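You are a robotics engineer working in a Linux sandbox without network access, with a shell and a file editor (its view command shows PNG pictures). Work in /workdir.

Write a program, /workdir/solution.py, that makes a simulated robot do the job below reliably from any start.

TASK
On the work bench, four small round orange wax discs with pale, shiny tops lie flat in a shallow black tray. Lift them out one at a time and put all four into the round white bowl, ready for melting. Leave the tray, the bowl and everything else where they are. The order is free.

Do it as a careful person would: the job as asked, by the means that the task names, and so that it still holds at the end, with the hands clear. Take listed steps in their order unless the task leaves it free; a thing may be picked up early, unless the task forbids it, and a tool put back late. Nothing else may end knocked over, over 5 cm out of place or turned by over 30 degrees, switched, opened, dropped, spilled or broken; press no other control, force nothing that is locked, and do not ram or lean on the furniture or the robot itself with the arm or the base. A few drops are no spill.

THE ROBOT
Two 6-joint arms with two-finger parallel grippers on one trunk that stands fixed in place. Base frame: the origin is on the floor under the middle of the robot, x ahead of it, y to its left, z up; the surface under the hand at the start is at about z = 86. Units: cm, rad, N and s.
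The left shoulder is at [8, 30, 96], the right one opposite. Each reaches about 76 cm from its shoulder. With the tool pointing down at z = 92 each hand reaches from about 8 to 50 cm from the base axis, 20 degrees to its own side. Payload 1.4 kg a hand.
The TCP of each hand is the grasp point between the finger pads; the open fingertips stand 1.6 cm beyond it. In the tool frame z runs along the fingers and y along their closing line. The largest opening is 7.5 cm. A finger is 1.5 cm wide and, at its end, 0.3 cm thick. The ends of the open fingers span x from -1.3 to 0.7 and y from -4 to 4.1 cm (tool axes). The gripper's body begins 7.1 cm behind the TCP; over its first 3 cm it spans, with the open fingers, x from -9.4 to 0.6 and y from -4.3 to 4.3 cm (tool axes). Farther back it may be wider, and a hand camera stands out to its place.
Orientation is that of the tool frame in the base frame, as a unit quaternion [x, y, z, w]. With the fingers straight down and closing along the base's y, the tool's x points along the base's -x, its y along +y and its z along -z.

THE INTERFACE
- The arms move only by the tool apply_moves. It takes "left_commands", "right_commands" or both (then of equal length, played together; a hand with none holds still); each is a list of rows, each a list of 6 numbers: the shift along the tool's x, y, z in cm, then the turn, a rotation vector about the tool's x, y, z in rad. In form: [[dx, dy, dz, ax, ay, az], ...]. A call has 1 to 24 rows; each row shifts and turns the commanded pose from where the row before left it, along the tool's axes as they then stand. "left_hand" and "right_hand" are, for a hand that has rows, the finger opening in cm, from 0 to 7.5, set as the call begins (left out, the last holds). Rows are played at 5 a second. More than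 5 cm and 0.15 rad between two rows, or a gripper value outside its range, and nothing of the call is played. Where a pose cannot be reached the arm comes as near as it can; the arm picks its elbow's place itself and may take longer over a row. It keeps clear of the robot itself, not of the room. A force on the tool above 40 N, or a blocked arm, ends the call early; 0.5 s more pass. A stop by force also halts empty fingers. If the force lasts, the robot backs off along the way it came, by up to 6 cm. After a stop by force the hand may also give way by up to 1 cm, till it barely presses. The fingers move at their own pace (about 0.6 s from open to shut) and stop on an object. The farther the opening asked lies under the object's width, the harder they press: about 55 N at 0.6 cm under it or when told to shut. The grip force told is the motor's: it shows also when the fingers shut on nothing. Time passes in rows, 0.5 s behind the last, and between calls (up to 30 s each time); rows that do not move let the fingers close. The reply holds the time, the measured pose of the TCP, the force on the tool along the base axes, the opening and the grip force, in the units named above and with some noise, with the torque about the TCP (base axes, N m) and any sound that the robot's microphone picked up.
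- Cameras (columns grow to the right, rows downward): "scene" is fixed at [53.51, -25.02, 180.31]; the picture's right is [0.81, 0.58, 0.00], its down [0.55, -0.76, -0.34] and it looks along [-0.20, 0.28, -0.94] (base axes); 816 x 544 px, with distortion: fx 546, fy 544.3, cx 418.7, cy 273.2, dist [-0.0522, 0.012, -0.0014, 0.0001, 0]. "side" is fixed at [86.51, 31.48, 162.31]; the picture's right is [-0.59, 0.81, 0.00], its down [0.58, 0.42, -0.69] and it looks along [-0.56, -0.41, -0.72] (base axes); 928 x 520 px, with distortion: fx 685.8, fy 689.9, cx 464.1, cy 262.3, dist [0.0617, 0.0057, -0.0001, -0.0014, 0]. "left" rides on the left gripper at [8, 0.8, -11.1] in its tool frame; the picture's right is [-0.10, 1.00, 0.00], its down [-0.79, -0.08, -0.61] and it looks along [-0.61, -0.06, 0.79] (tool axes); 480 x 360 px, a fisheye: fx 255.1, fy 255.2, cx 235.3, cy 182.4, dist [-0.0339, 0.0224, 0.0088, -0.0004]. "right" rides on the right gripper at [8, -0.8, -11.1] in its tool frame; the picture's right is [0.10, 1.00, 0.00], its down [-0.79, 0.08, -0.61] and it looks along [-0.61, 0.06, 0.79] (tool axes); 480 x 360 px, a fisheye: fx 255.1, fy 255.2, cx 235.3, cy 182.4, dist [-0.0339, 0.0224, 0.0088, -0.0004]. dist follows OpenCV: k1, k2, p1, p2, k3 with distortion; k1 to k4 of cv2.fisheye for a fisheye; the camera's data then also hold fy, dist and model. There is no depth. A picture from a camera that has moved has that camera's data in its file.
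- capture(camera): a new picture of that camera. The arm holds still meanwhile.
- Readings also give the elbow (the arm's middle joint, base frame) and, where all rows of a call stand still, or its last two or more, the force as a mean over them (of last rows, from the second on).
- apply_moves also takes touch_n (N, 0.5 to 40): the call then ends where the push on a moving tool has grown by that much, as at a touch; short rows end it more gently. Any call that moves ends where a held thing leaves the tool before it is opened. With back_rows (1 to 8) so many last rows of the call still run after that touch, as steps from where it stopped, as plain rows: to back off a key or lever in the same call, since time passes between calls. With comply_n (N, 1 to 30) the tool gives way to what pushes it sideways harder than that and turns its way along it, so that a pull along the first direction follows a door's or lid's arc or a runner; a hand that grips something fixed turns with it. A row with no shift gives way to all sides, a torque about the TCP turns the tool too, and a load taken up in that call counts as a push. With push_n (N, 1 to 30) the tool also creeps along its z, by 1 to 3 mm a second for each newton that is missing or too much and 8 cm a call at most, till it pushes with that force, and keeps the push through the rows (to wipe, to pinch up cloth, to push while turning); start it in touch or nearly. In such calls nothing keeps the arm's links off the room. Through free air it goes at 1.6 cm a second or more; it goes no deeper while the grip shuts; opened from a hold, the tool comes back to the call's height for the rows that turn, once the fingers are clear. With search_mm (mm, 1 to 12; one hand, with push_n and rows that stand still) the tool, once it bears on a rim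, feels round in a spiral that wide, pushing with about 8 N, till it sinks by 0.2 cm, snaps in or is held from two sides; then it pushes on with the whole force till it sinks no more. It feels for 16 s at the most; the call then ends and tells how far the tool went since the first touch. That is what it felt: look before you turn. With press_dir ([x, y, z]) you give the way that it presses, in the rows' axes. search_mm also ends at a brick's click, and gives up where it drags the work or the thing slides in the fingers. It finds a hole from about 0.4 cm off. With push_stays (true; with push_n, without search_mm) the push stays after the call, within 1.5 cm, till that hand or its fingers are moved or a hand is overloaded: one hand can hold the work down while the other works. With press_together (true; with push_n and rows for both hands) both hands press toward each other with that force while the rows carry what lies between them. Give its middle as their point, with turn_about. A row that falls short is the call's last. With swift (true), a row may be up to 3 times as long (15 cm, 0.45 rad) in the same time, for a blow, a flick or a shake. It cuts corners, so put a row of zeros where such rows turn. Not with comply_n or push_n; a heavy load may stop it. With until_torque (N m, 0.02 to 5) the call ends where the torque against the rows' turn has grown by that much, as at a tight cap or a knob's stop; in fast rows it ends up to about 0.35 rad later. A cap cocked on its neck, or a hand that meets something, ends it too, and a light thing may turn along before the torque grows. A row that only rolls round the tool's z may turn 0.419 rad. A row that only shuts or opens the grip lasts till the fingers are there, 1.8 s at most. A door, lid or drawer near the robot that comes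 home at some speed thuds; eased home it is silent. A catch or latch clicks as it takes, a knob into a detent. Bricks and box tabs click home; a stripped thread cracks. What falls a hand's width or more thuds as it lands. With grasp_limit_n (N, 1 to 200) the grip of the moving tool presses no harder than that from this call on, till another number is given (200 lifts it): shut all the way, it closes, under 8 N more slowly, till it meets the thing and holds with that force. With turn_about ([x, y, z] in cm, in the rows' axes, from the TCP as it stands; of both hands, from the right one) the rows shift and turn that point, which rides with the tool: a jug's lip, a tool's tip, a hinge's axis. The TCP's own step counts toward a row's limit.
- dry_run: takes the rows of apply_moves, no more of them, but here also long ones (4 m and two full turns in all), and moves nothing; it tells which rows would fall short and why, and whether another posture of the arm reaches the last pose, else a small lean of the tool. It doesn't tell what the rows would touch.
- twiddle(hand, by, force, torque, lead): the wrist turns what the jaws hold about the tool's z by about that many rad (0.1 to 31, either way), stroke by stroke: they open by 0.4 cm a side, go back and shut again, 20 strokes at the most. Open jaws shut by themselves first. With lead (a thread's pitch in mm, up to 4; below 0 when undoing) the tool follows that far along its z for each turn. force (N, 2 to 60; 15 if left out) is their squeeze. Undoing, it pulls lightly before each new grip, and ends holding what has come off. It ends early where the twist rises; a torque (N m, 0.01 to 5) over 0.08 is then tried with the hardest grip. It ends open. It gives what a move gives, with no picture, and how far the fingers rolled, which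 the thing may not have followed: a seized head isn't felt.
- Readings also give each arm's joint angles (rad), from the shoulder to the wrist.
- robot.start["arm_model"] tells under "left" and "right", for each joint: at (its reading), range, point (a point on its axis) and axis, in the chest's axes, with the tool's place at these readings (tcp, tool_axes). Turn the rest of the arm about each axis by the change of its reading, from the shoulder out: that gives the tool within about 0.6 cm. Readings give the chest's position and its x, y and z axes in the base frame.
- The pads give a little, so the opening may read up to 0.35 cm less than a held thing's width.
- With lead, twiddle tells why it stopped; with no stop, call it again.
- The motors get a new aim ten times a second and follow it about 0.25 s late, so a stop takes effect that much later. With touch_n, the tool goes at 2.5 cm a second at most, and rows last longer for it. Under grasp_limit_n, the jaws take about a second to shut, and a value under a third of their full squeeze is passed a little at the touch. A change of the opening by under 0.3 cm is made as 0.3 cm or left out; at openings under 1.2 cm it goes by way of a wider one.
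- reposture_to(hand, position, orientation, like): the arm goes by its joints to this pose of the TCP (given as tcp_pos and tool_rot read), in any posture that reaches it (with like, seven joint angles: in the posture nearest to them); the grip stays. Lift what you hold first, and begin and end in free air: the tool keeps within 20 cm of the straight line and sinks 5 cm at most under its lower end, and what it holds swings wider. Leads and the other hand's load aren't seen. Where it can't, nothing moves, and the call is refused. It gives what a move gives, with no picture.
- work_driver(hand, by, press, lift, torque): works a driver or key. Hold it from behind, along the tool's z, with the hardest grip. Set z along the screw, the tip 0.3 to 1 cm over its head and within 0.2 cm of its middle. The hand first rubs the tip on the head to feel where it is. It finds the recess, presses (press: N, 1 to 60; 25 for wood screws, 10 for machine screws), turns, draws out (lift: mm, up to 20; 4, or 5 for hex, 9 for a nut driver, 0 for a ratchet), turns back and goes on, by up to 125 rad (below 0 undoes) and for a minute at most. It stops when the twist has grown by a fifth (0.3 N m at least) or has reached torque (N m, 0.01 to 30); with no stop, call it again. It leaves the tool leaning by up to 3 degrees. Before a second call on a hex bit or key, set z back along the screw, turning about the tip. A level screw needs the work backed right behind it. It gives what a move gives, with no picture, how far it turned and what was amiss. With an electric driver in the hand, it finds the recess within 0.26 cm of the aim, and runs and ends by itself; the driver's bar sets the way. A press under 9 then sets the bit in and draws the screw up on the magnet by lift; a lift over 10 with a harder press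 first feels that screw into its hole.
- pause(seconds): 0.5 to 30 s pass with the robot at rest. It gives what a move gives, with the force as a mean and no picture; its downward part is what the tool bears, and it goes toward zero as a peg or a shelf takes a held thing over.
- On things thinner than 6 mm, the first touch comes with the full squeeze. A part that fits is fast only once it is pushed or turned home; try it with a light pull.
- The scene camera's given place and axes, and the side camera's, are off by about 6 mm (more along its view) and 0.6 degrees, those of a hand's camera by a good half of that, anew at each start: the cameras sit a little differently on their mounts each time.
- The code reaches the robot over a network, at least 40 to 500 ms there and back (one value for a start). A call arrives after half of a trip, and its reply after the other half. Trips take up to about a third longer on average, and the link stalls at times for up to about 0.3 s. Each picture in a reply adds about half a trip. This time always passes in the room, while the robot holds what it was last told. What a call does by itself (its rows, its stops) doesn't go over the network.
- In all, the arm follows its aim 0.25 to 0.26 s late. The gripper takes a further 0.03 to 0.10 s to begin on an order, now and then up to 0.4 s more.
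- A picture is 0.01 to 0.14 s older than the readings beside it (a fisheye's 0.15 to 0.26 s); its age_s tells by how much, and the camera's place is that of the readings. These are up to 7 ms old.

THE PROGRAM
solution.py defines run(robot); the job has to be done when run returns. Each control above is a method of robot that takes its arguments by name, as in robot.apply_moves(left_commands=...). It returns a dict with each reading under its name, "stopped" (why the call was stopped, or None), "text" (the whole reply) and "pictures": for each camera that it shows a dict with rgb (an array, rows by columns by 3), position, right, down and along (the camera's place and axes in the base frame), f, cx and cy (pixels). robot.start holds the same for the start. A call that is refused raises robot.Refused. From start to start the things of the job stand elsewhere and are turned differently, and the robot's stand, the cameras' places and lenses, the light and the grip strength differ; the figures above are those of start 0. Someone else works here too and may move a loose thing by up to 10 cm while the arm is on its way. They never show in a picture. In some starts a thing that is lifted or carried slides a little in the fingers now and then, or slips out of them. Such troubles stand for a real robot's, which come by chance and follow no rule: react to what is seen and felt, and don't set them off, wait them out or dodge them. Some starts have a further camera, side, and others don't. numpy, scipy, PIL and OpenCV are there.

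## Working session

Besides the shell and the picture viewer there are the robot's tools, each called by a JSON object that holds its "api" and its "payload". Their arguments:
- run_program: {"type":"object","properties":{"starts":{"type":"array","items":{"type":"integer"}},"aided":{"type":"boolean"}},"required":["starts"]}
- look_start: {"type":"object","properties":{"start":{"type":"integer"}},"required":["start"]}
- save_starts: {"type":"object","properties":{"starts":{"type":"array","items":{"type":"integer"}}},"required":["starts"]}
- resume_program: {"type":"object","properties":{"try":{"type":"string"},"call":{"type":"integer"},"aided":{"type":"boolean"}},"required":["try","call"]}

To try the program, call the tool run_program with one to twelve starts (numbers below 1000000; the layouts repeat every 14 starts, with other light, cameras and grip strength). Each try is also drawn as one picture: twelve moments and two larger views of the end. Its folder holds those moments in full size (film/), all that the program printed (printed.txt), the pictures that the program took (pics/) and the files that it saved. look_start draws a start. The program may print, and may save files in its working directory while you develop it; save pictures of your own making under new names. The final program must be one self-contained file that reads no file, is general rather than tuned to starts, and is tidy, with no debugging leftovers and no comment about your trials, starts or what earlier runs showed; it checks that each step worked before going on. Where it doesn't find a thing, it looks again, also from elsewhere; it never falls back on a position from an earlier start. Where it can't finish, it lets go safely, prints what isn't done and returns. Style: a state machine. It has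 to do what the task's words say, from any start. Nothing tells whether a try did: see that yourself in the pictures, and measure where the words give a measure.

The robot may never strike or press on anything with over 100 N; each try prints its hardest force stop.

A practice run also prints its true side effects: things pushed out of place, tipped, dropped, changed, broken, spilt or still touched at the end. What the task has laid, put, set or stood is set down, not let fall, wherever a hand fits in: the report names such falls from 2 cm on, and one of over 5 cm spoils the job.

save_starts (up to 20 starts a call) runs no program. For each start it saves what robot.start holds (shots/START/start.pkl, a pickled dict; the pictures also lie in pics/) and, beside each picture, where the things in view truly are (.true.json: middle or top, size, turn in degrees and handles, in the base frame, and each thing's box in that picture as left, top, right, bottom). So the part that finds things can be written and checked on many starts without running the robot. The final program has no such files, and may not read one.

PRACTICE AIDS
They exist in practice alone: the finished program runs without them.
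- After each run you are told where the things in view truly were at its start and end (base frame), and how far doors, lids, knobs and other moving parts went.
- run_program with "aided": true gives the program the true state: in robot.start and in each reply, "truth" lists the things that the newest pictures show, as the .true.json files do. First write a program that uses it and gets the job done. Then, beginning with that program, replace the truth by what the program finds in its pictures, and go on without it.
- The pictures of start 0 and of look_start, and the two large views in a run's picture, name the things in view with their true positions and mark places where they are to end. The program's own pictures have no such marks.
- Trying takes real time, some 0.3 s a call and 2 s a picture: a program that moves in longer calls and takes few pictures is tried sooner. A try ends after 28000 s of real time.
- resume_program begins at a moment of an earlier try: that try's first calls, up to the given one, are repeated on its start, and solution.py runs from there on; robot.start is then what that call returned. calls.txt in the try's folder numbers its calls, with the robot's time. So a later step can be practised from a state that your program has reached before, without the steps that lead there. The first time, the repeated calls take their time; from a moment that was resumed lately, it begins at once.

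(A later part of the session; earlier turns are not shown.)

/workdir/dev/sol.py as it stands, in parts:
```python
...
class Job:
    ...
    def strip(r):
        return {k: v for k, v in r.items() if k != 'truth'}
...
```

{"api": "run_program", "payload": {"starts": [14,19,22,24,26,29], "aided": true}}

```text
start 14: the program ran to its end; ended at 810 s after 446 calls; force stops 0; side effects: none; picture: runs/012_start14/film.png
truly, at the start (base frame, cm): wax disc middle [50.0, -22.2, 87.2], turned 90.0 degrees; washing bowl middle [47.1, 11.2, 89.1], turned -47.0 degrees; wax disc middle [50.0, -12.2, 87.2], turned 90.0 degrees; wax disc middle [56.0, -22.2, 87.2], turned 90.0 degrees; wax disc middle [56.0, -12.2, 87.2], turned 90.0 degrees; makeup tray middle [53.0, -17.2, 87.0], turned 90.0 degrees; cleaning cloth middle [50.7, 48.2, 86.3], its own corners [[60.0, 41.6, 86.3], [57.2, 57.1, 86.3], [41.7, 54.6, 86.3], [44.5, 39.1, 86.4]], 100% lying open; tablet drawer middle [57.5, -43.6, 72.8], slid to 0.0 (shut 0.0, open 33.0); comb middle [69.0, 21.8, 86.2], turned -94.0 degrees; battery drawer middle [57.5, 51.2, 72.8], slid to 0.0 (shut 0.0, open 33.0); pill crusher lever middle [72.0, -36.7, 95.6], turned to -75.0 degrees (shut -75.0, open 0.0); pill crusher middle [72.0, -40.5, 88.1], turned 0.0 degrees; saline bottle middle [73.0, -24.0, 91.4], turned -90.0 degrees; water jug middle [72.0, 40.8, 92.3], turned 90.0 degrees; saline bottle cap middle [73.0, -24.0, 96.3], turned -90.0 degrees; battery tester middle [71.0, -13.2, 87.5], turned -90.0 degrees
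truly, at the end (base frame, cm): wax disc middle [49.1, -8.1, 87.2], turned 81.0 degrees; washing bowl middle [47.6, 13.6, 89.1], turned -55.0 degrees; wax disc middle [45.5, 15.1, 87.2], turned -103.0 degrees; wax disc middle [45.5, 12.1, 88.0], turned 135.0 degrees; wax disc middle [49.5, 13.0, 87.2], turned 110.0 degrees; cleaning cloth middle [50.7, 48.2, 86.3], its own corners [[60.0, 41.6, 86.3], [57.2, 57.1, 86.3], [41.7, 54.6, 86.3], [44.5, 39.1, 86.4]], 100% lying open; makeup tray middle [53.0, -17.5, 87.0], turned 90.0 degrees; folded glasses middle [55.0, 66.0, 88.1], turned -100.0 degrees; tablet drawer middle [57.5, -43.6, 72.8], slid to 0.0 (shut 0.0, open 33.0); battery drawer middle [57.5, 51.2, 72.8], slid to 0.0 (shut 0.0, open 33.0); pill crusher lever middle [72.0, -36.7, 95.6], turned to -75.0 degrees (shut -75.0, open 0.0); water jug middle [72.0, 40.8, 92.3], turned 90.0 degrees; tablet middle [69.2, -52.3, 86.7], turned -90.0 degrees; pill crusher middle [72.0, -40.5, 88.1], turned 0.0 degrees; tablet middle [69.2, -55.5, 86.7], turned -90.0 degrees; second monday morning lid middle [46.1, -79.6, 88.1], turned to -0.0 degrees (shut 0.0, open 115.0)
truly, parts that move: tablet drawer slides from 0 (shut) to 330 (open) mm: 0 at the start, 0 to 0 on the way, 0 at the end; battery drawer slides from 0 (shut) to 330 (open) mm: 0 at the start, 0 to 0 on the way, 0 at the end; pill crusher lever turns from -75 (shut) to 0 (open) degrees: -75 at the start, -75 to -75 on the way, -75 at the end; battery tester slider slides from 0 (shut) to 14 (open) mm: -0 at the start, -0 to -0 on the way, -0 at the end; dental drawer slides from 0 (shut) to 330 (open) mm: 0 at the start, 0 to 0 on the way, 0 at the end; second monday morning lid turns from 0 (shut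) to 115 (open) degrees: -0 at the start, -0 to -0 on the way, -0 at the end
Setback in carry: practice drop
Setback in grip: the fingers don't get down beside the disc
Setback in grip: the fingers don't get down beside the disc
Setback in grip: the fingers don't get down beside the disc
Setback in approach: the disc is not where it was
Setback in carry: practice drop
Setback in shove: the finger doesn't get in beside the disc
Setback in carry: practice drop
Setback in grip: the fingers don't get down beside the disc
Setback in grip: the fingers don't get down beside the disc
Setback in grip: the fingers don't get down beside the disc
Setback in grip: the fingers don't get down beside the disc
Setback in carry: stopped in row 6 (left hand): the held thing left the tool; the commanded pose is now the measured one
Setback in approach: the disc is not where it was
Setback in approach: the disc is not where it was
Setback in approach: the disc is not where it was
Setback in approach: the disc is not where it was
Setback in approach: the disc is not where it was
Setback in approach: the disc is not where it was
Setback in approach: the disc is not where it was
Setback in approach: the disc is not where it was
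Not done: 1 of the 4 discs are not known to be in the bowl.
attempts 30

start 19: the program ran to its end; ended at 339 s after 211 calls; force stops 0; side effects: wax disc was dropped, not set down; wax disc was let fall 8 cm into its place; wax disc was let fall 2 cm into its place; picture: runs/012_start19/film.png
truly, at the start (base frame, cm): wax disc middle [45.2, -12.0, 87.2], turned 90.0 degrees; washing bowl middle [50.2, 22.7, 89.1], turned -84.0 degrees; wax disc middle [45.2, -2.0, 87.2], turned 90.0 degrees; wax disc middle [51.2, -12.0, 87.2], turned 90.0 degrees; wax disc middle [51.2, -2.0, 87.2], turned 90.0 degrees; makeup tray middle [48.2, -7.0, 87.0], turned 90.0 degrees; tablet drawer middle [57.5, -38.6, 72.8], slid to 0.0 (shut 0.0, open 33.0); cleaning cloth middle [50.7, 53.2, 86.3], its own corners [[60.0, 46.6, 86.3], [57.2, 62.1, 86.3], [41.7, 59.6, 86.3], [44.5, 44.1, 86.4]], 100% lying open; pill crusher middle [72.0, -35.5, 88.1], turned 0.0 degrees; pill crusher lever middle [72.0, -31.7, 95.6], turned to -75.0 degrees (shut -75.0, open 0.0); comb middle [64.2, 32.0, 86.2], turned -94.0 degrees; saline bottle middle [73.0, -19.0, 91.4], turned -90.0 degrees; tablet middle [69.2, -50.5, 86.7], turned -90.0 degrees; saline bottle cap middle [73.0, -19.0, 96.3], turned -90.0 degrees; battery tester slider middle [67.9, -6.5, 88.9], slid to -0.0 (shut 0.0, open 1.4); tablet dish middle [71.0, -50.5, 86.6], turned -90.0 degrees
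truly, at the end (base frame, cm): wax disc middle [47.9, 20.8, 87.9], turned -121.0 degrees; washing bowl middle [50.5, 23.2, 89.1], turned -82.0 degrees; wax disc middle [48.2, 25.1, 87.2], turned -27.0 degrees; wax disc middle [52.2, 20.9, 87.9], turned 77.0 degrees; wax disc middle [52.3, 23.4, 87.2], turned 160.0 degrees; cleaning cloth middle [50.7, 53.2, 86.3], its own corners [[60.0, 46.6, 86.3], [57.2, 62.1, 86.3], [41.7, 59.6, 86.3], [44.5, 44.1, 86.4]], 100% lying open; comb middle [64.2, 32.0, 86.2], turned -94.0 degrees; tablet drawer middle [57.5, -38.6, 72.8], slid to 0.0 (shut 0.0, open 33.0); water jug middle [67.2, 51.0, 92.3], turned 90.0 degrees; second monday morning lid middle [46.1, -74.6, 88.1], turned to -0.0 degrees (shut 0.0, open 115.0); makeup tray middle [48.3, -7.0, 87.0], turned 90.0 degrees; folded glasses middle [55.0, 71.0, 88.1], turned -100.0 degrees; battery drawer middle [57.5, 56.2, 72.8], slid to 0.0 (shut 0.0, open 33.0); second tuesday morning lid middle [46.3, -77.4, 88.1], turned to -0.0 degrees (shut 0.0, open 115.0); tablet middle [69.2, -50.5, 86.7], turned -90.0 degrees; pill crusher lever middle [72.0, -31.7, 95.6], turned to -75.0 degrees (shut -75.0, open 0.0)
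truly, parts that move: tablet drawer slides from 0 (shut) to 330 (open) mm: 0 at the start, 0 to 0 on the way, 0 at the end; pill crusher lever turns from -75 (shut) to 0 (open) degrees: -75 at the start, -75 to -75 on the way, -75 at the end; battery tester slider slides from 0 (shut) to 14 (open) mm: -0 at the start, -0 to -0 on the way, -0 at the end; battery drawer slides from 0 (shut) to 330 (open) mm: 0 at the start, 0 to 0 on the way, 0 at the end; dental drawer slides from 0 (shut) to 330 (open) mm: 0 at the start, 0 to 0 on the way, 0 at the end; second monday morning lid turns from 0 (shut) to 115 (open) degrees: -0 at the start, -0 to -0 on the way, -0 at the end; second tuesday morning lid turns from 0 (shut) to 115 (open) degrees: -0 at the start, -0 to -0 on the way, -0 at the end
Setback in carry: practice drop
Setback in approach: the disc is not where it was
Setback in carry: practice drop
Setback in carry: practice drop
Setback in grip: the fingers don't get down beside the disc
Done: all discs are in the bowl.
attempts 10

start 22: the program ran to its end; ended at 644 s after 351 calls; force stops 0; side effects: none; picture: runs/012_start22/film.png
truly, at the start (base frame, cm): wax disc middle [50.0, -18.3, 87.2], turned 90.0 degrees; washing bowl middle [53.6, 19.6, 89.1], turned -104.0 degrees; wax disc middle [50.0, -8.3, 87.2], turned 90.0 degrees; wax disc middle [56.0, -18.3, 87.2], turned 90.0 degrees; wax disc middle [56.0, -8.3, 87.2], turned 90.0 degrees; makeup tray middle [53.0, -13.3, 87.0], turned 90.0 degrees; tablet drawer middle [57.5, -38.6, 72.8], slid to 0.0 (shut 0.0, open 33.0); cleaning cloth middle [50.7, 53.2, 86.3], its own corners [[60.0, 46.6, 86.3], [57.2, 62.1, 86.3], [41.7, 59.6, 86.3], [44.5, 44.1, 86.4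]], 100% lying open; comb middle [69.0, 25.7, 86.2], turned -94.0 degrees; dental drawer middle [57.5, 8.5, 72.8], slid to 0.0 (shut 0.0, open 33.0); pill crusher middle [72.0, -35.5, 88.1], turned 0.0 degrees; pill crusher lever middle [72.0, -31.7, 95.6], turned to -75.0 degrees (shut -75.0, open 0.0); tablet middle [69.2, -47.3, 86.7], turned -90.0 degrees; saline bottle middle [73.0, -19.0, 91.4], turned -90.0 degrees; water jug middle [72.0, 44.7, 92.3], turned 90.0 degrees; battery drawer middle [57.5, 56.2, 72.8], slid to 0.0 (shut 0.0, open 33.0)
truly, at the end (base frame, cm): wax disc middle [51.9, 22.0, 87.2], turned 131.0 degrees; washing bowl middle [53.9, 20.5, 89.1], turned -101.0 degrees; wax disc middle [55.0, 17.7, 88.2], turned -176.0 degrees; wax disc middle [52.7, 18.3, 87.2], turned 125.0 degrees; wax disc middle [56.3, 20.4, 87.2], turned 126.0 degrees; cleaning cloth middle [50.7, 53.2, 86.3], its own corners [[60.0, 46.6, 86.3], [57.2, 62.1, 86.3], [41.7, 59.6, 86.3], [44.5, 44.1, 86.4]], 100% lying open; makeup tray middle [53.2, -13.5, 87.0], turned 90.0 degrees; tablet drawer middle [57.5, -38.6, 72.8], slid to 0.0 (shut 0.0, open 33.0); second monday morning lid middle [46.1, -74.6, 88.1], turned to -0.0 degrees (shut 0.0, open 115.0); folded glasses middle [55.0, 71.0, 88.1], turned -100.0 degrees; battery drawer middle [57.5, 56.2, 72.8], slid to 0.0 (shut 0.0, open 33.0); tablet middle [69.2, -47.3, 86.7], turned -90.0 degrees; second tuesday morning lid middle [46.3, -77.4, 88.1], turned to -0.0 degrees (shut 0.0, open 115.0); tablet middle [69.2, -50.5, 86.7], turned -90.0 degrees; water jug middle [72.0, 44.7, 92.3], turned 90.0 degrees; pill crusher lever middle [72.0, -31.7, 95.6], turned to -75.0 degrees (shut -75.0, open 0.0)
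truly, parts that move: tablet drawer slides from 0 (shut) to 330 (open) mm: 0 at the start, 0 to 0 on the way, 0 at the end; dental drawer slides from 0 (shut) to 330 (open) mm: 0 at the start, 0 to 0 on the way, 0 at the end; pill crusher lever turns from -75 (shut) to 0 (open) degrees: -75 at the start, -75 to -75 on the way, -75 at the end; battery drawer slides from 0 (shut) to 330 (open) mm: 0 at the start, 0 to 0 on the way, 0 at the end; battery tester slider slides from 0 (shut) to 14 (open) mm: -0 at the start, -0 to -0 on the way, -0 at the end; second monday morning lid turns from 0 (shut) to 115 (open) degrees: -0 at the start, -0 to -0 on the way, -0 at the end; second tuesday morning lid turns from 0 (shut) to 115 (open) degrees: -0 at the start, -0 to -0 on the way, -0 at the end
Setback in carry: practice drop
Setback in carry: practice drop
Setback in carry: practice drop
Setback in approach: the disc is not where it was
Setback in approach: the disc is not where it was
Setback in approach: the disc is not where it was
Setback in approach: the disc is not where it was
Setback in approach: the disc is not where it was
Setback in grip: the fingers don't get down beside the disc
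Done: all discs are in the bowl.
attempts 19

start 24: the program ran to its end; ended at 375 s after 195 calls; force stops 0; side effects: none; picture: runs/012_start24/film.png
truly, at the start (base frame, cm): wax disc middle [40.5, -12.0, 87.2], turned 90.0 degrees; washing bowl middle [44.4, 31.0, 89.1], turned 33.0 degrees; wax disc middle [40.5, -2.0, 87.2], turned 90.0 degrees; wax disc middle [46.5, -12.0, 87.2], turned 90.0 degrees; wax disc middle [46.5, -2.0, 87.2], turned 90.0 degrees; tablet drawer middle [52.5, -38.6, 72.8], slid to 0.0 (shut 0.0, open 33.0); makeup tray middle [43.5, -7.0, 87.0], turned 90.0 degrees; cleaning cloth middle [45.7, 53.2, 86.3], its own corners [[55.0, 46.6, 86.3], [52.2, 62.1, 86.3], [36.7, 59.6, 86.3], [39.5, 44.1, 86.4]], 100% lying open; pill crusher middle [67.0, -35.5, 88.1], turned 0.0 degrees; pill crusher lever middle [67.0, -31.7, 95.6], turned to -75.0 degrees (shut -75.0, open 0.0); comb middle [59.5, 32.0, 86.2], turned -94.0 degrees; tablet middle [64.2, -47.3, 86.7], turned -90.0 degrees; saline bottle middle [68.0, -19.0, 91.4], turned -90.0 degrees; saline bottle cap middle [68.0, -19.0, 96.3], turned -90.0 degrees; tablet middle [64.2, -50.5, 86.7], turned -90.0 degrees; tablet middle [67.8, -47.3, 86.7], turned -90.0 degrees
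truly, at the end (base frame, cm): wax disc middle [47.1, 33.5, 87.2], turned 142.0 degrees; washing bowl middle [46.0, 35.7, 89.1], turned 51.0 degrees; wax disc middle [48.3, 36.6, 87.2], turned 166.0 degrees; wax disc middle [44.6, 37.8, 88.0], turned 152.0 degrees; wax disc middle [43.7, 35.2, 87.2], turned 137.0 degrees; cleaning cloth middle [45.7, 53.2, 86.3], its own corners [[55.0, 46.6, 86.3], [52.2, 62.1, 86.3], [36.7, 59.6, 86.3], [39.5, 44.1, 86.4]], 100% lying open; comb middle [59.5, 32.0, 86.2], turned -94.0 degrees; tablet drawer middle [52.5, -38.6, 72.8], slid to 0.0 (shut 0.0, open 33.0); water jug middle [62.5, 51.0, 92.3], turned 90.0 degrees; tablet middle [64.2, -47.3, 86.7], turned -90.0 degrees; makeup tray middle [43.8, -6.9, 87.0], turned 90.0 degrees; tablet middle [64.2, -50.5, 86.7], turned -90.0 degrees; pill crusher lever middle [67.0, -31.7, 95.6], turned to -75.0 degrees (shut -75.0, open 0.0); folded glasses middle [50.0, 71.0, 88.1], turned -100.0 degrees; second monday morning lid middle [41.1, -74.6, 88.1], turned to -0.0 degrees (shut 0.0, open 115.0); battery drawer middle [52.5, 56.2, 72.8], slid to 0.0 (shut 0.0, open 33.0)
truly, parts that move: tablet drawer slides from 0 (shut) to 330 (open) mm: 0 at the start, 0 to 0 on the way, 0 at the end; pill crusher lever turns from -75 (shut) to 0 (open) degrees: -75 at the start, -75 to -75 on the way, -75 at the end; battery tester slider slides from 0 (shut) to 14 (open) mm: -0 at the start, -0 to -0 on the way, -0 at the end; second monday morning lid turns from 0 (shut) to 115 (open) degrees: -0 at the start, -0 to -0 on the way, -0 at the end; battery drawer slides from 0 (shut) to 330 (open) mm: 0 at the start, 0 to 0 on the way, 0 at the end; dental drawer slides from 0 (shut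) to 330 (open) mm: 0 at the start, 0 to 0 on the way, 0 at the end
Setback in carry: practice drop
Setback in approach: the disc is not where it was
Setback in carry: practice drop
Setback in carry: practice drop
Done: all discs are in the bowl.
attempts 9

start 26: the program ran to its end; ended at 277 s after 137 calls; force stops 0; side effects: warm bowl tipped; warm bowl was pushed out of place; wax disc was dropped, not set down; wax disc was let fall 8 cm into its place; picture: runs/012_start26/film.png
truly, at the start (base frame, cm): wax disc middle [55.0, -17.2, 87.2], turned 90.0 degrees; washing bowl middle [55.5, 21.0, 89.1], turned 155.0 degrees; wax disc middle [55.0, -7.2, 87.2], turned 90.0 degrees; wax disc middle [61.0, -17.2, 87.2], turned 90.0 degrees; wax disc middle [61.0, -7.2, 87.2], turned 90.0 degrees; makeup tray middle [58.0, -12.2, 87.0], turned 90.0 degrees; cleaning cloth middle [55.7, 53.2, 86.3], its own corners [[65.0, 46.6, 86.3], [62.2, 62.1, 86.3], [46.7, 59.6, 86.3], [49.5, 44.1, 86.4]], 100% lying open; tablet drawer middle [62.5, -38.6, 72.8], slid to 0.0 (shut 0.0, open 33.0); comb middle [74.0, 26.8, 86.2], turned -94.0 degrees; dental drawer middle [62.5, 8.5, 72.8], slid to 0.0 (shut 0.0, open 33.0); pill crusher middle [77.0, -35.5, 88.1], turned 0.0 degrees; pill crusher lever middle [77.0, -31.7, 95.6], turned to -75.0 degrees (shut -75.0, open 0.0); battery drawer middle [62.5, 56.2, 72.8], slid to 0.0 (shut 0.0, open 33.0); tablet middle [74.2, -47.3, 86.7], turned -90.0 degrees; saline bottle middle [78.0, -19.0, 91.4], turned -90.0 degrees; tablet middle [74.2, -50.5, 86.7], turned -90.0 degrees
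truly, at the end (base frame, cm): wax disc middle [55.0, -17.2, 87.2], turned 90.0 degrees; washing bowl middle [61.0, 21.2, 91.3], turned 149.0 degrees; wax disc middle [57.7, 11.0, 86.8], turned 138.0 degrees; wax disc middle [61.0, -17.2, 87.2], turned 90.0 degrees; wax disc middle [61.0, -7.2, 87.2], turned 90.0 degrees; cleaning cloth middle [55.7, 53.2, 86.3], its own corners [[65.0, 46.6, 86.3], [62.2, 62.1, 86.3], [46.7, 59.6, 86.3], [49.5, 44.1, 86.4]], 100% lying open; second monday morning lid middle [51.1, -74.6, 88.1], turned to -0.0 degrees (shut 0.0, open 115.0); makeup tray middle [58.0, -12.2, 87.0], turned 90.0 degrees; tablet drawer middle [62.5, -38.6, 72.8], slid to 0.0 (shut 0.0, open 33.0); second tuesday morning lid middle [51.3, -77.4, 88.1], turned to -0.0 degrees (shut 0.0, open 115.0); folded glasses middle [60.0, 71.0, 88.1], turned -100.0 degrees
truly, parts that move: tablet drawer slides from 0 (shut) to 330 (open) mm: 0 at the start, 0 to 0 on the way, 0 at the end; dental drawer slides from 0 (shut) to 330 (open) mm: 0 at the start, 0 to 0 on the way, 0 at the end; pill crusher lever turns from -75 (shut) to 0 (open) degrees: -75 at the start, -75 to -75 on the way, -75 at the end; battery drawer slides from 0 (shut) to 330 (open) mm: 0 at the start, 0 to 0 on the way, 0 at the end; battery tester slider slides from 0 (shut) to 14 (open) mm: -0 at the start, -0 to -0 on the way, -0 at the end; second monday morning lid turns from 0 (shut) to 115 (open) degrees: -0 at the start, -0 to -0 on the way, -0 at the end; second tuesday morning lid turns from 0 (shut) to 115 (open) degrees: -0 at the start, -0 to -0 on the way, -0 at the end
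Setback in carry: practice drop
Setback in carry: practice drop
Setback in carry: practice drop
Not done: 4 of the 4 discs are not known to be in the bowl.
attempts 6

start 29: the program ran to its end; ended at 831 s after 429 calls; force stops 0; side effects: wax disc was dropped, not set down; wax disc was dropped, not set down; wax disc was let fall 8 cm into its place; wax disc was let fall 8 cm into its place; picture: runs/012_start29/film.png
truly, at the start (base frame, cm): wax disc middle [50.0, -19.6, 87.2], turned 90.0 degrees; washing bowl middle [46.6, 15.7, 89.1], turned -121.0 degrees; wax disc middle [50.0, -9.6, 87.2], turned 90.0 degrees; wax disc middle [56.0, -19.6, 87.2], turned 90.0 degrees; wax disc middle [56.0, -9.6, 87.2], turned 90.0 degrees; makeup tray middle [53.0, -14.6, 87.0], turned 90.0 degrees; tablet drawer middle [57.5, -38.6, 72.8], slid to 0.0 (shut 0.0, open 33.0); cleaning cloth middle [50.7, 53.2, 86.3], its own corners [[60.0, 46.6, 86.3], [57.2, 62.1, 86.3], [41.7, 59.6, 86.3], [44.5, 44.1, 86.4]], 100% lying open; comb middle [69.0, 24.4, 86.2], turned -94.0 degrees; dental drawer middle [57.5, 8.5, 72.8], slid to 0.0 (shut 0.0, open 33.0); pill crusher middle [72.0, -35.5, 88.1], turned 0.0 degrees; pill crusher lever middle [72.0, -31.7, 95.6], turned to -75.0 degrees (shut -75.0, open 0.0); tablet middle [69.2, -47.3, 86.7], turned -90.0 degrees; water jug middle [72.0, 43.4, 92.3], turned 90.0 degrees; saline bottle middle [73.0, -19.0, 91.4], turned -90.0 degrees; battery drawer middle [57.5, 56.2, 72.8], slid to 0.0 (shut 0.0, open 33.0)
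truly, at the end (base frame, cm): wax disc middle [46.3, 7.2, 86.8], turned 126.0 degrees; washing bowl middle [46.6, 15.8, 89.1], turned -121.0 degrees; wax disc middle [47.8, 2.2, 87.5], turned -119.0 degrees; wax disc middle [56.1, -19.8, 87.2], turned 90.0 degrees; wax disc middle [53.5, 4.1, 86.8], turned -123.0 degrees; cleaning cloth middle [50.7, 53.2, 86.3], its own corners [[60.0, 46.6, 86.3], [57.2, 62.1, 86.3], [41.7, 59.6, 86.3], [44.5, 44.1, 86.4]], 100% lying open; makeup tray middle [53.1, -14.6, 87.0], turned 90.0 degrees; tablet drawer middle [57.5, -38.6, 72.8], slid to 0.0 (shut 0.0, open 33.0); second monday morning lid middle [46.1, -74.6, 88.1], turned to -0.0 degrees (shut 0.0, open 115.0); battery drawer middle [57.5, 56.2, 72.8], slid to 0.0 (shut 0.0, open 33.0); tablet middle [69.2, -47.3, 86.7], turned -90.0 degrees; second tuesday morning lid middle [46.3, -77.4, 88.1], turned to -0.0 degrees (shut 0.0, open 115.0); tablet middle [69.2, -50.5, 86.7], turned -90.0 degrees; pill crusher lever middle [72.0, -31.7, 95.6], turned to -75.0 degrees (shut -75.0, open 0.0); tablet middle [69.2, -53.7, 86.7], turned -90.0 degrees; comb middle [69.0, 24.4, 86.2], turned -94.0 degrees
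truly, parts that move: tablet drawer slides from 0 (shut) to 330 (open) mm: 0 at the start, 0 to 0 on the way, 0 at the end; dental drawer slides from 0 (shut) to 330 (open) mm: 0 at the start, 0 to 0 on the way, 0 at the end; pill crusher lever turns from -75 (shut) to 0 (open) degrees: -75 at the start, -75 to -75 on the way, -75 at the end; battery drawer slides from 0 (shut) to 330 (open) mm: 0 at the start, 0 to 0 on the way, 0 at the end; battery tester slider slides from 0 (shut) to 14 (open) mm: -0 at the start, -0 to -0 on the way, -0 at the end; second monday morning lid turns from 0 (shut) to 115 (open) degrees: -0 at the start, -0 to -0 on the way, -0 at the end; second tuesday morning lid turns from 0 (shut) to 115 (open) degrees: -0 at the start, -0 to -0 on the way, -0 at the end
Setback in grip: no sure grip
Setback in carry: practice drop
Setback in grip: stopped in row 7 (right hand): the held thing left the tool; the commanded pose is now the measured one
Setback in grip: stopped in row 1 (left hand): the held thing left the tool; the commanded pose is now the measured one
Setback in carry: practice drop
Setback in grip: the fingers don't get down beside the disc
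Setback in approach: the disc is not where it was
Setback in approach: the disc is not where it was
Setback in grip: the fingers don't get down beside the disc
Setback in approach: the disc is not where it was
Setback in grip: the fingers don't get down beside the disc
Setback in grip: stopped in row 12 (right hand): the held thing left the tool; the commanded pose is now the measured one
Setback in carry: practice drop
Setback in approach: the disc is not where it was
Setback in approach: the disc is not where it was
Setback in approach: the disc is not where it was
Setback in approach: the disc is not where it was
Setback in approach: the disc is not where it was
Setback in approach: the disc is not where it was
Setback in approach: the disc is not where it was
Setback in approach: the disc is not where it was
Setback in approach: the disc is not where it was
Setback in grip: no sure grip
Not done: 4 of the 4 discs are not known to be in the bowl.
attempts 30
```

```bash
cd /workdir/dev; cat > t_sum2.py <<'EOF'
import sys,re
import numpy as np
for r in sys.argv[1:]:
    L=[l.rstrip() for l in open(f'../runs/{r}/trace.txt')]
    print('==',r); line=''; tr=None
    for i,l in enumerate(L):
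        if 'truth' in l: tr=l
        if l.startswith('choose'):
            print(line); t=l.split(None,2)
            p=np.array(re.search(r'\[([^\]]*)\]',l).group(1).split(),float)
            rest=re.sub(r'\s+',' ',l[l.index(']')+1:]); rest=re.sub(r'\[[^\]]* 86\.4\d* ?\]','>T',rest); rest=re.sub(r'\[[^\]]* 86\. *\]','>B',rest)
            d=''
            if tr:
                D=[(np.array(x.split(','),float),tl) for x,tl in re.findall(r'wax \[([^\]]*)\](t-?\d+)?',tr)]
                if D:
                    q,tl=min(D,key=lambda d:np.linalg.norm((d[0]-p)[:2])); d='%s%s'%(str(q.tolist()).replace(' ',''),tl)
                    m=re.search(r'wash\[([^\]]*)\]',tr)
                    if m: d+=' b%.1f'%np.linalg.norm((np.array(m.group(1).split(','),float)-q)[:2])
            line='%d %s %s%s'%(i,t[1][0],d,re.sub(r'(\d\.\d)\d',r'\1',rest))
        if l.startswith('GRIP'): t=l.split(); line+=' | l%.0f w%s'%(float(t[3]),t[-1])
        if l.startswith('down'): line+=' dz%.1f'%float(l.strip(']').split()[-1])
        if l.startswith('disc') and float(l.split()[-1])<0.85: line+=' q'+l.split()[-1][1:]
        if l.startswith('mv') and 'held thing' in l: line+=' LOST'
        if l.startswith('stop BLOCKED'): line+=' BLK'
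        if 'SHORT' in l: line+=' SHORT'
        if l.startswith('SOUND'): line+=' '+l[6:16]
        if l=='STATE lay_in_bowl': line+=' BOWL'
    print(line)
EOF
python3 t_sum2.py 012_start14 012_start19 012_start22 012_start24 012_start26 012_start29 | grep -v '^$' | cut -c1-150
```

```text
== 012_start14
24 r [50.0,-12.2,87.2] b23.6 8.0 0 room 4.0 >T dz-0.0 | l8 w3.69 dz0.1
71 l [49.1,-8.1,87.2] b19.4 30.0 0 room 4.0 dz-0.2 | l27 w3.67 DROP 14.42
119 r  16.5 15 room 3.2 >T q.78 q.78 BLK q.71 dz3.0
153 r  21.5 15 room 3.2 >T q.80 q.76 BLK q.68 dz2.7
187 r  26.5 15 room 3.2 >T q.78 q.81 BLK q.64 dz2.8
222 l  33.2 -30 room 3.2 q.23
246 r  18.0 0 room 5.2 >T dz0.1 | l20 w3.70 dz0.1
295 l  26.0 0 room 3.6 dz0.1 | l28 w3.69 DROP 11.07
341 r [46.4,0.9,87.7]t42 b10.4 16.9 30 room 2.8 shove [ 3.5 -0.5 -0. ] q.54 q.58 BLK dz0.6
376 r [50.0,-22.4,87.2] b33.8 8.0 0 room 4.0 >T dz0.2 | l9 w3.64 dz0.1
424 l [49.3,-8.4,87.2] b19.8 26.0 0 room 4.3 dz-0.1 | l28 w3.67 DROP 10.89
470 r  13.5 15 room 2.0 >T BLK dz2.3
505 r  18.5 15 room 2.1 >T BLK dz2.2
540 r  23.5 15 room 2.2 >T BLK dz2.1
576 r  17.2 30 room 2.2 shove [-3.5 0.3 0. ] q.64 dz0.3
614 l  12.5 45 room 3.9 BLK dz1.6
649 l  16.0 30 room 4.2 dz0.2 | l9 w3.61 LOST
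695 l  15.7 0 room 4.4 dz0.1 | l6 w3.67 BOWL dz0.2
752 l  19.0 0 room 4.2 q.72 q.65 q.55 dz-0.4 | l14 w3.67 BOWL dz0.1
814 r [66.2,-3.1,87.6]t37 b25.0 46.0 0 room 5.2 >T q.42
838 r [55.9,-22.3,87.2] b36.8 13.0 0 room 5.1 >T dz0.1 | l15 w3.64 dz0.2
885 l [48.9,-8.4,87.2] b22.0 25.0 0 room 4.1 dz-0.1 | l28 w3.66 BOWL dz-0.1
944 r [66.2,-3.1,87.6]t37 b25.0 52.8 0 room 4.9 >T q.41
967 l [66.2,-3.1,87.6]t37 b25.0 68.5 0 room 5.0 q.48
990 r [66.2,-3.1,87.6]t37 b25.0 57.8 0 room 4.9 >T q.48
1013 l [66.2,-3.1,87.6]t37 b25.0 73.5 0 room 5.0 q.38
1036 r [66.2,-3.1,87.6]t37 b25.0 62.8 0 room 4.9 >T q.40
1059 r [66.2,-3.1,87.6]t37 b25.0 67.8 0 room 4.9 >T q.49
1082 l [66.2,-3.1,87.6]t37 b25.0 78.5 0 room 5.0 q.46
1104 r [66.2,-3.1,87.6]t37 b25.0 72.8 0 room 4.9 >T q.50 q.56 q.60 dz-0.6 | l49 w3.55 dz0.2
== 012_start19
23 l [45.2,-2.0,87.2] b25.2 17.0 0 room 4.1 dz0.1 | l15 w3.69 DROP 10.13
68 l [50.0,12.1,86.8] b10.6 20.5 60 room 3.4
90 l [43.3,13.4,86.8] b11.6 8.0 0 room 4.5 dz0.1 | l7 w3.69 DROP 6.45 
137 l [51.2,-2.0,87.2] b24.8 27.0 0 room 4.9 dz-0.1 | l25 w3.69 DROP 10.72 heard: thu
182 l [49.2,12.0,86.8] b10.8 19.0 60 room 3.7 BLK dz2.4
216 l [49.2,12.0,86.8] b11.3 21.0 -30 room 4.2 q.72 dz0.0 | l10 w3.69 BOWL dz0.4
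281 r [45.3,-12.0,87.2] b35.6 8.0 0 room 4.1 >T dz0.0 | l8 w3.69 dz0.2
328 l [44.6,1.3,87.2] b22.7 15.0 0 room 4.5 dz0.0 | l10 w3.65 BOWL BLK dz3.1
387 r [51.3,-12.0,87.2] b35.2 13.0 0 room 5.0 >T dz0.1 | l11 w3.69 dz0.1
436 l [45.0,0.4,87.2] b23.4 14.0 0 room 5.1 dz0.0 | l11 w3.69 BOWL BLK dz1.9
== 012_start22
23 r [50.0,-8.3,87.2] b28.1 14.0 0 room 4.1 >T dz0.0 | l13 w3.66 dz-0.1
71 l [49.3,-4.2,87.2] b24.2 26.0 0 room 3.9 dz0.0 | l23 w3.65 DROP 6.56 
116 l [53.5,2.5,86.8] b17.1 24.1 0 room 2.4 shove [3.1 1.8 0. ] q.84 dz-0.1
150 l [55.9,4.6,86.8] b15.2 27.0 0 room 4.4 q.66 dz0.1 | l26 w3.70 SHORT DROP 11.03
193 l [56.7,5.4,86.8] b14.5 29.0 0 room 5.3 q.61 dz0.2 | l27 w3.62 SHORT DROP 7.28 
238 l [51.3,9.8,86.8]t180 b10.1 18.5 45 room 2.5 shove [ 2.8 -2.2 -0. ]
261 l [51.3,9.8,86.8]t180 b10.1 22.5 45 room 2.5 shove [ 2.8 -2.2 -0. ]
284 l [51.3,9.8,86.8]t180 b10.1 27.5 45 room 2.5 shove [ 2.8 -2.2 -0. ]
307 l [51.3,9.8,86.8]t180 b10.1 32.5 45 room 2.5 shove [ 2.8 -2.2 -0. ]
329 r [56.1,-8.3,87.2] b28.0 28.0 0 room 5.0 >T dz0.0 | l24 w3.69 dz0.1
377 l [49.0,-4.2,87.2] b24.2 25.0 0 room 3.7 dz0.1 | l22 w3.67 BOWL dz0.2
434 r [50.1,-18.3,87.2] b38.1 8.0 0 room 4.2 >T dz0.1 | l6 w3.69 dz-0.0
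479 l [49.3,-4.4,87.2] b24.4 25.0 0 room 3.9 dz0.0 | l23 w3.70 BOWL dz0.1
537 l [51.3,9.8,86.8]t180 b10.2 39.5 45 room 2.6 shove [ 2.8 -2.2 -0. ] q.73
560 r [56.1,-18.5,87.2] b38.3 22.0 0 room 5.2 >T dz0.1 | l17 w3.69 dz0.2
605 l [49.6,-4.7,87.2] b24.7 26.0 0 room 4.2 dz0.0 | l23 w3.69 BOWL dz0.2
663 r [51.3,9.8,86.8]t180 b10.2 39.0 0 room 2.6 >B q.67 q.62 q.54 dz0.4 | l37 w3.66 dz0.4
710 l [43.1,4.8,86.8]t180 b19.1 8.0 0 room 4.9 q.76 q.81 q.70 dz1.5
740 l [43.1,4.8,86.8]t180 b19.1 17.0 0 room 4.8 q.83 dz0.0 | l13 w3.69 BOWL BLK dz0.6
== 012_start24
22 l [40.5,-2.0,87.2] b33.2 8.0 0 room 4.0 dz0.0 | l5 w3.64 DROP 7.67 
68 l [39.8,20.3,86.8]t180 b11.6 11.0 30 room 4.0
89 l [39.8,20.3,86.8]t180 b11.6 16.0 30 room 4.0 q.84 q.81 q.72 dz0.1 | l24 w3.67 DROP 9.40  heard: thu
132 l [35.5,20.8,86.8]t180 b14.0 8.0 0 room 6.3 dz-0.4 | l9 w3.64 DROP 12.50
181 l [41.3,22.3,86.8]t180 b9.7 16.1 45 room 2.2 shove [ 3.2 -1.6 -0. ] dz-0.2
213 l  8.0 0 room 8.0 q.82 q.84 dz-0.2 | l9 w3.67 BOWL BLK dz1.6
271 l [46.6,-2.0,87.2] b37.7 26.0 0 room 5.0 dz0.1 | l14 w3.67 BOWL dz0.2
326 l [40.6,-11.9,87.2] b47.9 19.0 0 room 4.1 dz0.1 | l21 w3.70 BOWL dz-0.1
381 l [46.6,-11.9,87.2] b47.6 28.0 0 room 4.9 dz0.2 | l30 w3.67 BOWL dz0.2
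== 012_start26
21 r [55.0,-7.2,87.2] b28.2 25.0 0 room 4.1 >B dz-0.1 | l23 w3.67 dz0.2
65 l [51.0,5.1,86.8] b16.5 18.0 0 room 3.8 dz0.1 | l15 w3.67 DROP 10.59
109 l [58.5,11.9,86.8] b10.6 30.0 30 room 3.1 shove [ 1.6 -3.2 -0. ] dz0.1
141 l [59.9,9.1,86.8] b13.3 28.0 0 room 5.6 dz0.1 | l28 w3.67 SHORT DROP 14.08 heard: thu
184 l [60.7,9.4,86.8] b13.0 29.0 0 room 5.4 dz0.1 | l29 w3.67 DROP 8.02 
229 l [57.2,13.3,86.8]t180 b9.7 30.0 30 room 2.2 shove [ 2.4 -2.6 0. ] q.76 q.57 dz-0.3
== 012_start29
23 r [50.0,-9.6,87.2] b25.5 10.0 0 room 4.0 >T dz-0.1 | l8 w3.66 dz0.1
73 l [49.4,-5.8,87.2] b21.7 27.0 0 room 4.4 dz0.2 | l27 w3.39
113 r [49.5,-6.0,87.2] b21.9 11.0 0 room 4.5 >T dz-0.0 | l10 w3.66 dz-0.1
162 l [49.1,-7.7,87.2] b23.5 29.0 0 room 4.1 dz-0.1 | l29 w3.70 DROP 15.32
208 r [56.1,-9.7,87.2] b27.1 20.0 0 room 5.2 >T dz0.3 LOST
247 r [50.1,-19.7,87.2] b35.6 8.0 0 room 4.0 >T dz0.3 | l7 w3.70 dz0.0
295 l [49.5,-8.6,87.2] b24.5 30.0 0 room 4.5 dz0.6 LOST
334 r [51.1,-10.4,87.2] b26.5 9.0 0 room 4.2 >T dz0.0 | l8 w3.70 dz0.1
383 l [51.3,-6.0,87.2] b22.2 34.0 0 room 4.7 dz0.1 | l29 w3.66 DROP 8.18 
429 r [46.3,7.2,86.8] b8.5 57.3 45 room 1.1 >T q.57 q.59 dz1.4
470 l [46.3,7.2,86.8] b8.6 56.3 -60 room 1.1
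496 l [46.3,7.2,86.8] b8.6 61.3 -60 room 1.1
522 r [46.3,7.2,86.8] b8.6 62.3 45 room 1.1 >T q.81 q.65 dz1.6
562 l [46.3,7.2,86.8] b8.6 66.3 -60 room 1.1
587 r [46.3,7.2,86.8] b8.6 67.3 45 room 1.1 >T q.79 q.67 dz2.0
625 r [57.3,-9.0,87.2] b27.0 28.0 0 room 4.1 >T dz0.2 LOST
666 r [58.9,-8.3,87.2] b27.1 26.8 0 room 2.4 shove [-1.3 3.3 0. ] dz0.1
702 r [58.0,-5.3,87.2] b24.0 27.0 0 room 3.3 >T dz-0.0 | l27 w3.66 dz0.2
750 l [52.1,-5.5,87.2] b22.0 30.0 0 room 4.3 dz0.0 | l32 w3.70 DROP 12.24
793 l  16.0 0 room 3.4 q.65 q.48
818 l  21.0 0 room 3.4 q.60 q.50
843 l  26.0 0 room 3.4 q.60 q.42
871 l  26.0 -15 room 3.5 shove [3.1 1.7 0. ] q.45
895 r  27.5 15 room 3.5 shove [ 3.5 -0.4 -0. ] q.51 q.57 dz0.1
929 l [53.5,4.1,86.8]t180 b13.6 21.0 0 room 4.6 q.51
951 l [53.5,4.1,86.8]t180 b13.6 26.0 0 room 4.6 q.46
974 l [53.5,4.1,86.8]t180 b13.6 31.0 0 room 4.6 q.38
998 r [53.5,4.1,86.8]t180 b13.6 28.0 0 room 4.6 >T q.63 q.48
1024 r [53.5,4.1,86.8]t180 b13.6 33.0 0 room 4.6 >T q.74 q.49
1051 r [56.1,-19.6,87.2] b36.7 13.0 0 room 5.3 >T dz0.4 | l13 w3.30
```

```bash
cd /workdir; f=runs/012_start29/trace.txt; for r in 84,100 220,236 306,322 640,654 1062,1078; do echo ---; sed -n "${r}p" $f | grep -v truth | cut -c1-150; done
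```

```text
---
mv l 67.20 tip [48.73 -6.05 88.08] lag [-0.   -0.16  0.74] tilt 27.78 w 4.61 0.10 F [-2.9  1.1  0.5]  
mv l 68.50 tip [48.79 -5.85 87.44] lag [-0.   -0.07  0.51] tilt 27.21 w 4.61 0.00 F [-4.3  3.1  0.1]  
disc [49.23 -6.08 86.84] d [ 0.17  0.09 -0.04] axis [ 0.03 -0.19] q 0.96
STATE grip
mv l 70.70 tip [48.93 -5.92 87.1 ] lag [-0.02 -0.14  0.87] tilt 27.22 w 4.61 0.00 F [-3.6  1.9  0.7]  
mv l 72.20 tip [49.   -5.87 86.77] lag [ 0.02 -0.16  1.24] tilt 26.94 w 4.61 0.20 F [-3.6  3.6  1.7]  
stop arrived -0.07 0.73 1.24
mv l 73.30 tip [49.   -5.85 87.06] lag [ 0.02 -0.14  0.9 ] tilt 26.94 w 4.61 0.10 F [-8.3  7.  -1.4]  
down [ 0.05 -0.    0.22]
mv l 77.50 tip [49.08 -5.92 87.21] lag [ 0.1  -0.2   1.05] tilt 27.20 w 3.39 10.20 F [-0.9 -0.3  1.9]  
GRIP left tilt 27.20 rel [ 0.23 -0.03 -0.37] roll 0.00 w 3.39
STATE withdraw
mv l 79.20 tip [49.08 -5.91 87.2 ] lag [ 0.1  -0.19  1.04] tilt 27.19 w 4.61 0.10 F [-0.7  0.5  1.2]  
mv l 81.60 tip [49.12 -5.95 94.77] lag [ 0.06 -0.06 -0.83] tilt 32.01 w 4.61 0.10 F [-5.   4.8 -5.5]  
mv l 85.50 tip [30.03 39.99 97.41] lag [ 0.03 -0.03 -0.19] tilt 14.69 w 4.61 0.10 F [ 0.6 -0.6 -0.3]  
STATE survey
---
mv r 176.30 tip [55.45 -9.71 87.13] lag [-0.02 -0.02  0.4 ] tilt 19.82 w 4.56 0.00 F [-6.8 -3.8 -1.1]  
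disc [55.97 -9.51 86.68] d [ 0.05  0.01 -0.04] axis [-0.57 -0.65] q 0.98
STATE grip
mv r 178.50 tip [55.69 -9.66 86.9 ] lag [0.13 0.04 0.87] tilt 19.56 w 4.56 0.10 F [ 0.8 -0.1  2.2]  
mv r 180.00 tip [55.65 -9.63 86.7 ] lag [0.25 0.12 1.37] tilt 19.45 w 4.56 0.00 F [-3.5 -1.8  1.5]  
stop arrived 0.02 0.97 1.37
mv r 181.10 tip [55.28 -9.8  87.02] lag [-0.1  -0.04  0.82] tilt 18.48 w 4.56 0.10 F [-9.3 -3.3 -1.1]  
down [-0.23 -0.08  0.35]
mv r 184.60 tip [55.66 -9.62 88.14] lag [0.24 0.13 1.94] tilt 20.02 w 1.02 0.10 F [-11.   -5.2  -2.7]  stopped in row 7 (right hand): the held thing l
STATE withdraw
mv r 186.50 tip [55.67 -9.74 88.04] lag [ 0.01 -0.12 -0.1 ] tilt 19.87 w 4.56 0.10 F [-1.2 -1.  -0.4]  
mv r 188.80 tip [55.8  -9.76 95.1 ] lag [ 0.15 -0.01 -0.5 ] tilt 24.61 w 4.56 0.10 F [12.1  4.5  3.8]  
mv r 192.10 tip [ 30.21 -40.39  97.66] lag [ 0.2  -0.4   0.06] tilt 15.18 w 4.56 0.10 F [ 1.6 -1.2  1.5]  
STATE survey
bowl [46.17 15.48 92.01] 0.99
---
mv l 247.50 tip [49.02 -8.97 88.04] lag [0.93 0.31 0.18] tilt 30.78 w 4.59 0.20 F [ 4.8 -4.   2.1]  
mv l 248.90 tip [48.76 -8.81 87.38] lag [ 0.79  0.31 -0.18] tilt 30.03 w 4.59 0.10 F [ 0.1 -0.1 -0.3]  
disc [49.22 -9.05 86.93] d [ 0.07 -0.02 -0.01] axis [-0.57 -0.01] q 1.00
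STATE grip
mv l 251.00 tip [48.9  -8.79 87.24] lag [0.75 0.33 0.38] tilt 29.53 w 4.59 0.10 F [-2.5  2.   0.7]  
stop arrived 0.32 0.56 0.38
mv l 252.10 tip [48.95 -8.8  87.51] lag [0.79 0.32 0.19] tilt 29.67 w 4.59 0.20 F [-7.1  5.7 -2. ]  
down [0.01 0.01 0.59]
mv l 254.80 tip [49.18 -8.96 87.68] lag [1.01 0.17 0.35] tilt 30.21 w 1.50 0.10 F [-5.8  6.1 -1.6]  stopped in row 1 (left hand): the held thing left 
STATE withdraw
mv l 256.70 tip [49.22 -8.96 87.71] lag [0.03 0.01 0.03] tilt 30.35 w 4.62 0.10 F [-2.3  1.3 -1.8]  
mv l 258.90 tip [49.21 -8.89 94.63] lag [ 0.01  0.04 -0.96] tilt 34.94 w 4.62 0.00 F [ 1.5 -0.1 -2.1]  
mv l 262.80 tip [29.98 39.92 97.25] lag [-0.03 -0.1  -0.35] tilt 15.25 w 4.62 0.00 F [-2.2 -1.  -2.7]  
STATE survey
bowl [46.17 15.49 92.01] 0.97
---
disc [57.18 -9.11 86.81] d [ 0.09 -0.15  0.04] axis [ 0.34 -0.01] q 1.00
STATE grip
mv r 511.90 tip [56.75 -9.2  86.87] lag [ 0.26 -0.32  0.35] tilt 23.16 w 4.59 0.00 F [-2.3 -1.9  0.4]  
mv r 513.20 tip [56.85 -9.21 86.74] lag [ 0.29 -0.26  0.88] tilt 23.14 w 4.59 0.20 F [-9.1 -2.2  0. ]  
stop arrived -0.07 0.96 0.88
mv r 514.40 tip [56.78 -9.21 86.97] lag [ 0.23 -0.26  0.25] tilt 22.79 w 4.59 0.10 F [-6.7 -1.9 -1. ]  
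down [-0.02  0.07  0.16]
mv r 518.10 tip [57.39 -8.83 88.23] lag [0.79 0.1  1.5 ] tilt 24.71 w 0.22 0.10 F [-5.6 -2.4  1.1]  stopped in row 12 (right hand): the held thing lef
STATE withdraw
mv r 520.00 tip [57.39 -8.97 88.06] lag [ 0.   -0.14 -0.17] tilt 24.60 w 4.54 0.00 F [3.5 1.2 1.4]  
mv r 522.20 tip [57.42 -8.91 95.06] lag [ 0.05  0.07 -0.54] tilt 29.15 w 4.54 0.10 F [12.5  4.7  4.1]  
mv r 525.60 tip [ 30.02 -40.04  97.56] lag [ 0.02 -0.05 -0.04] tilt 14.97 w 4.54 0.00 F [ 2.4 -0.7  1.4]  
STATE survey
bowl [46.16 15.55 92.01] 1.00
---
disc [ 56.05 -19.7   86.67] d [ 0.03 -0.04  0.02] axis [-0.59  0.26] q 0.98
STATE grip
mv r 816.70 tip [ 55.64 -19.85  87.39] lag [ 0.03 -0.31  0.33] tilt 13.93 w 4.56 0.00 F [-1.1 -0.8 -0.1]  
mv r 818.30 tip [ 55.45 -19.86  86.73] lag [-0.02 -0.37  0.36] tilt 13.12 w 4.56 0.10 F [-4.4 -0.9 -0.8]  
stop arrived 0.06 0.60 0.36
mv r 819.50 tip [ 55.41 -19.87  87.1 ] lag [-0.06 -0.38  0.23] tilt 13.12 w 4.56 0.00 F [-6.7 -1.9 -1.2]  
down [-0.08 -0.08  0.43]
mv r 823.60 tip [ 55.57 -19.84  87.18] lag [ 0.09 -0.35  0.31] tilt 13.24 w 3.30 10.20 F [5.7 0.5 3. ]  
GRIP right tilt 13.24 rel [ 0.48  0.06 -0.51] roll -0.00 w 3.30
STATE withdraw
mv r 825.40 tip [ 55.56 -19.84  87.16] lag [ 0.08 -0.35  0.29] tilt 13.24 w 4.59 0.10 F [5.6 0.7 0.9]  
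mv r 827.70 tip [ 55.46 -20.03  94.86] lag [-0.06 -0.17 -0.74] tilt 17.88 w 4.59 0.10 F [-5.5 -1.  -3.7]  
mv r 830.60 tip [ 30.19 -40.08  97.81] lag [ 0.19 -0.08  0.21] tilt 15.22 w 4.59 0.10 F [3.1 0.4 2.3]  
STATE survey
bowl [46.16 15.55 92.01] 1.00
```

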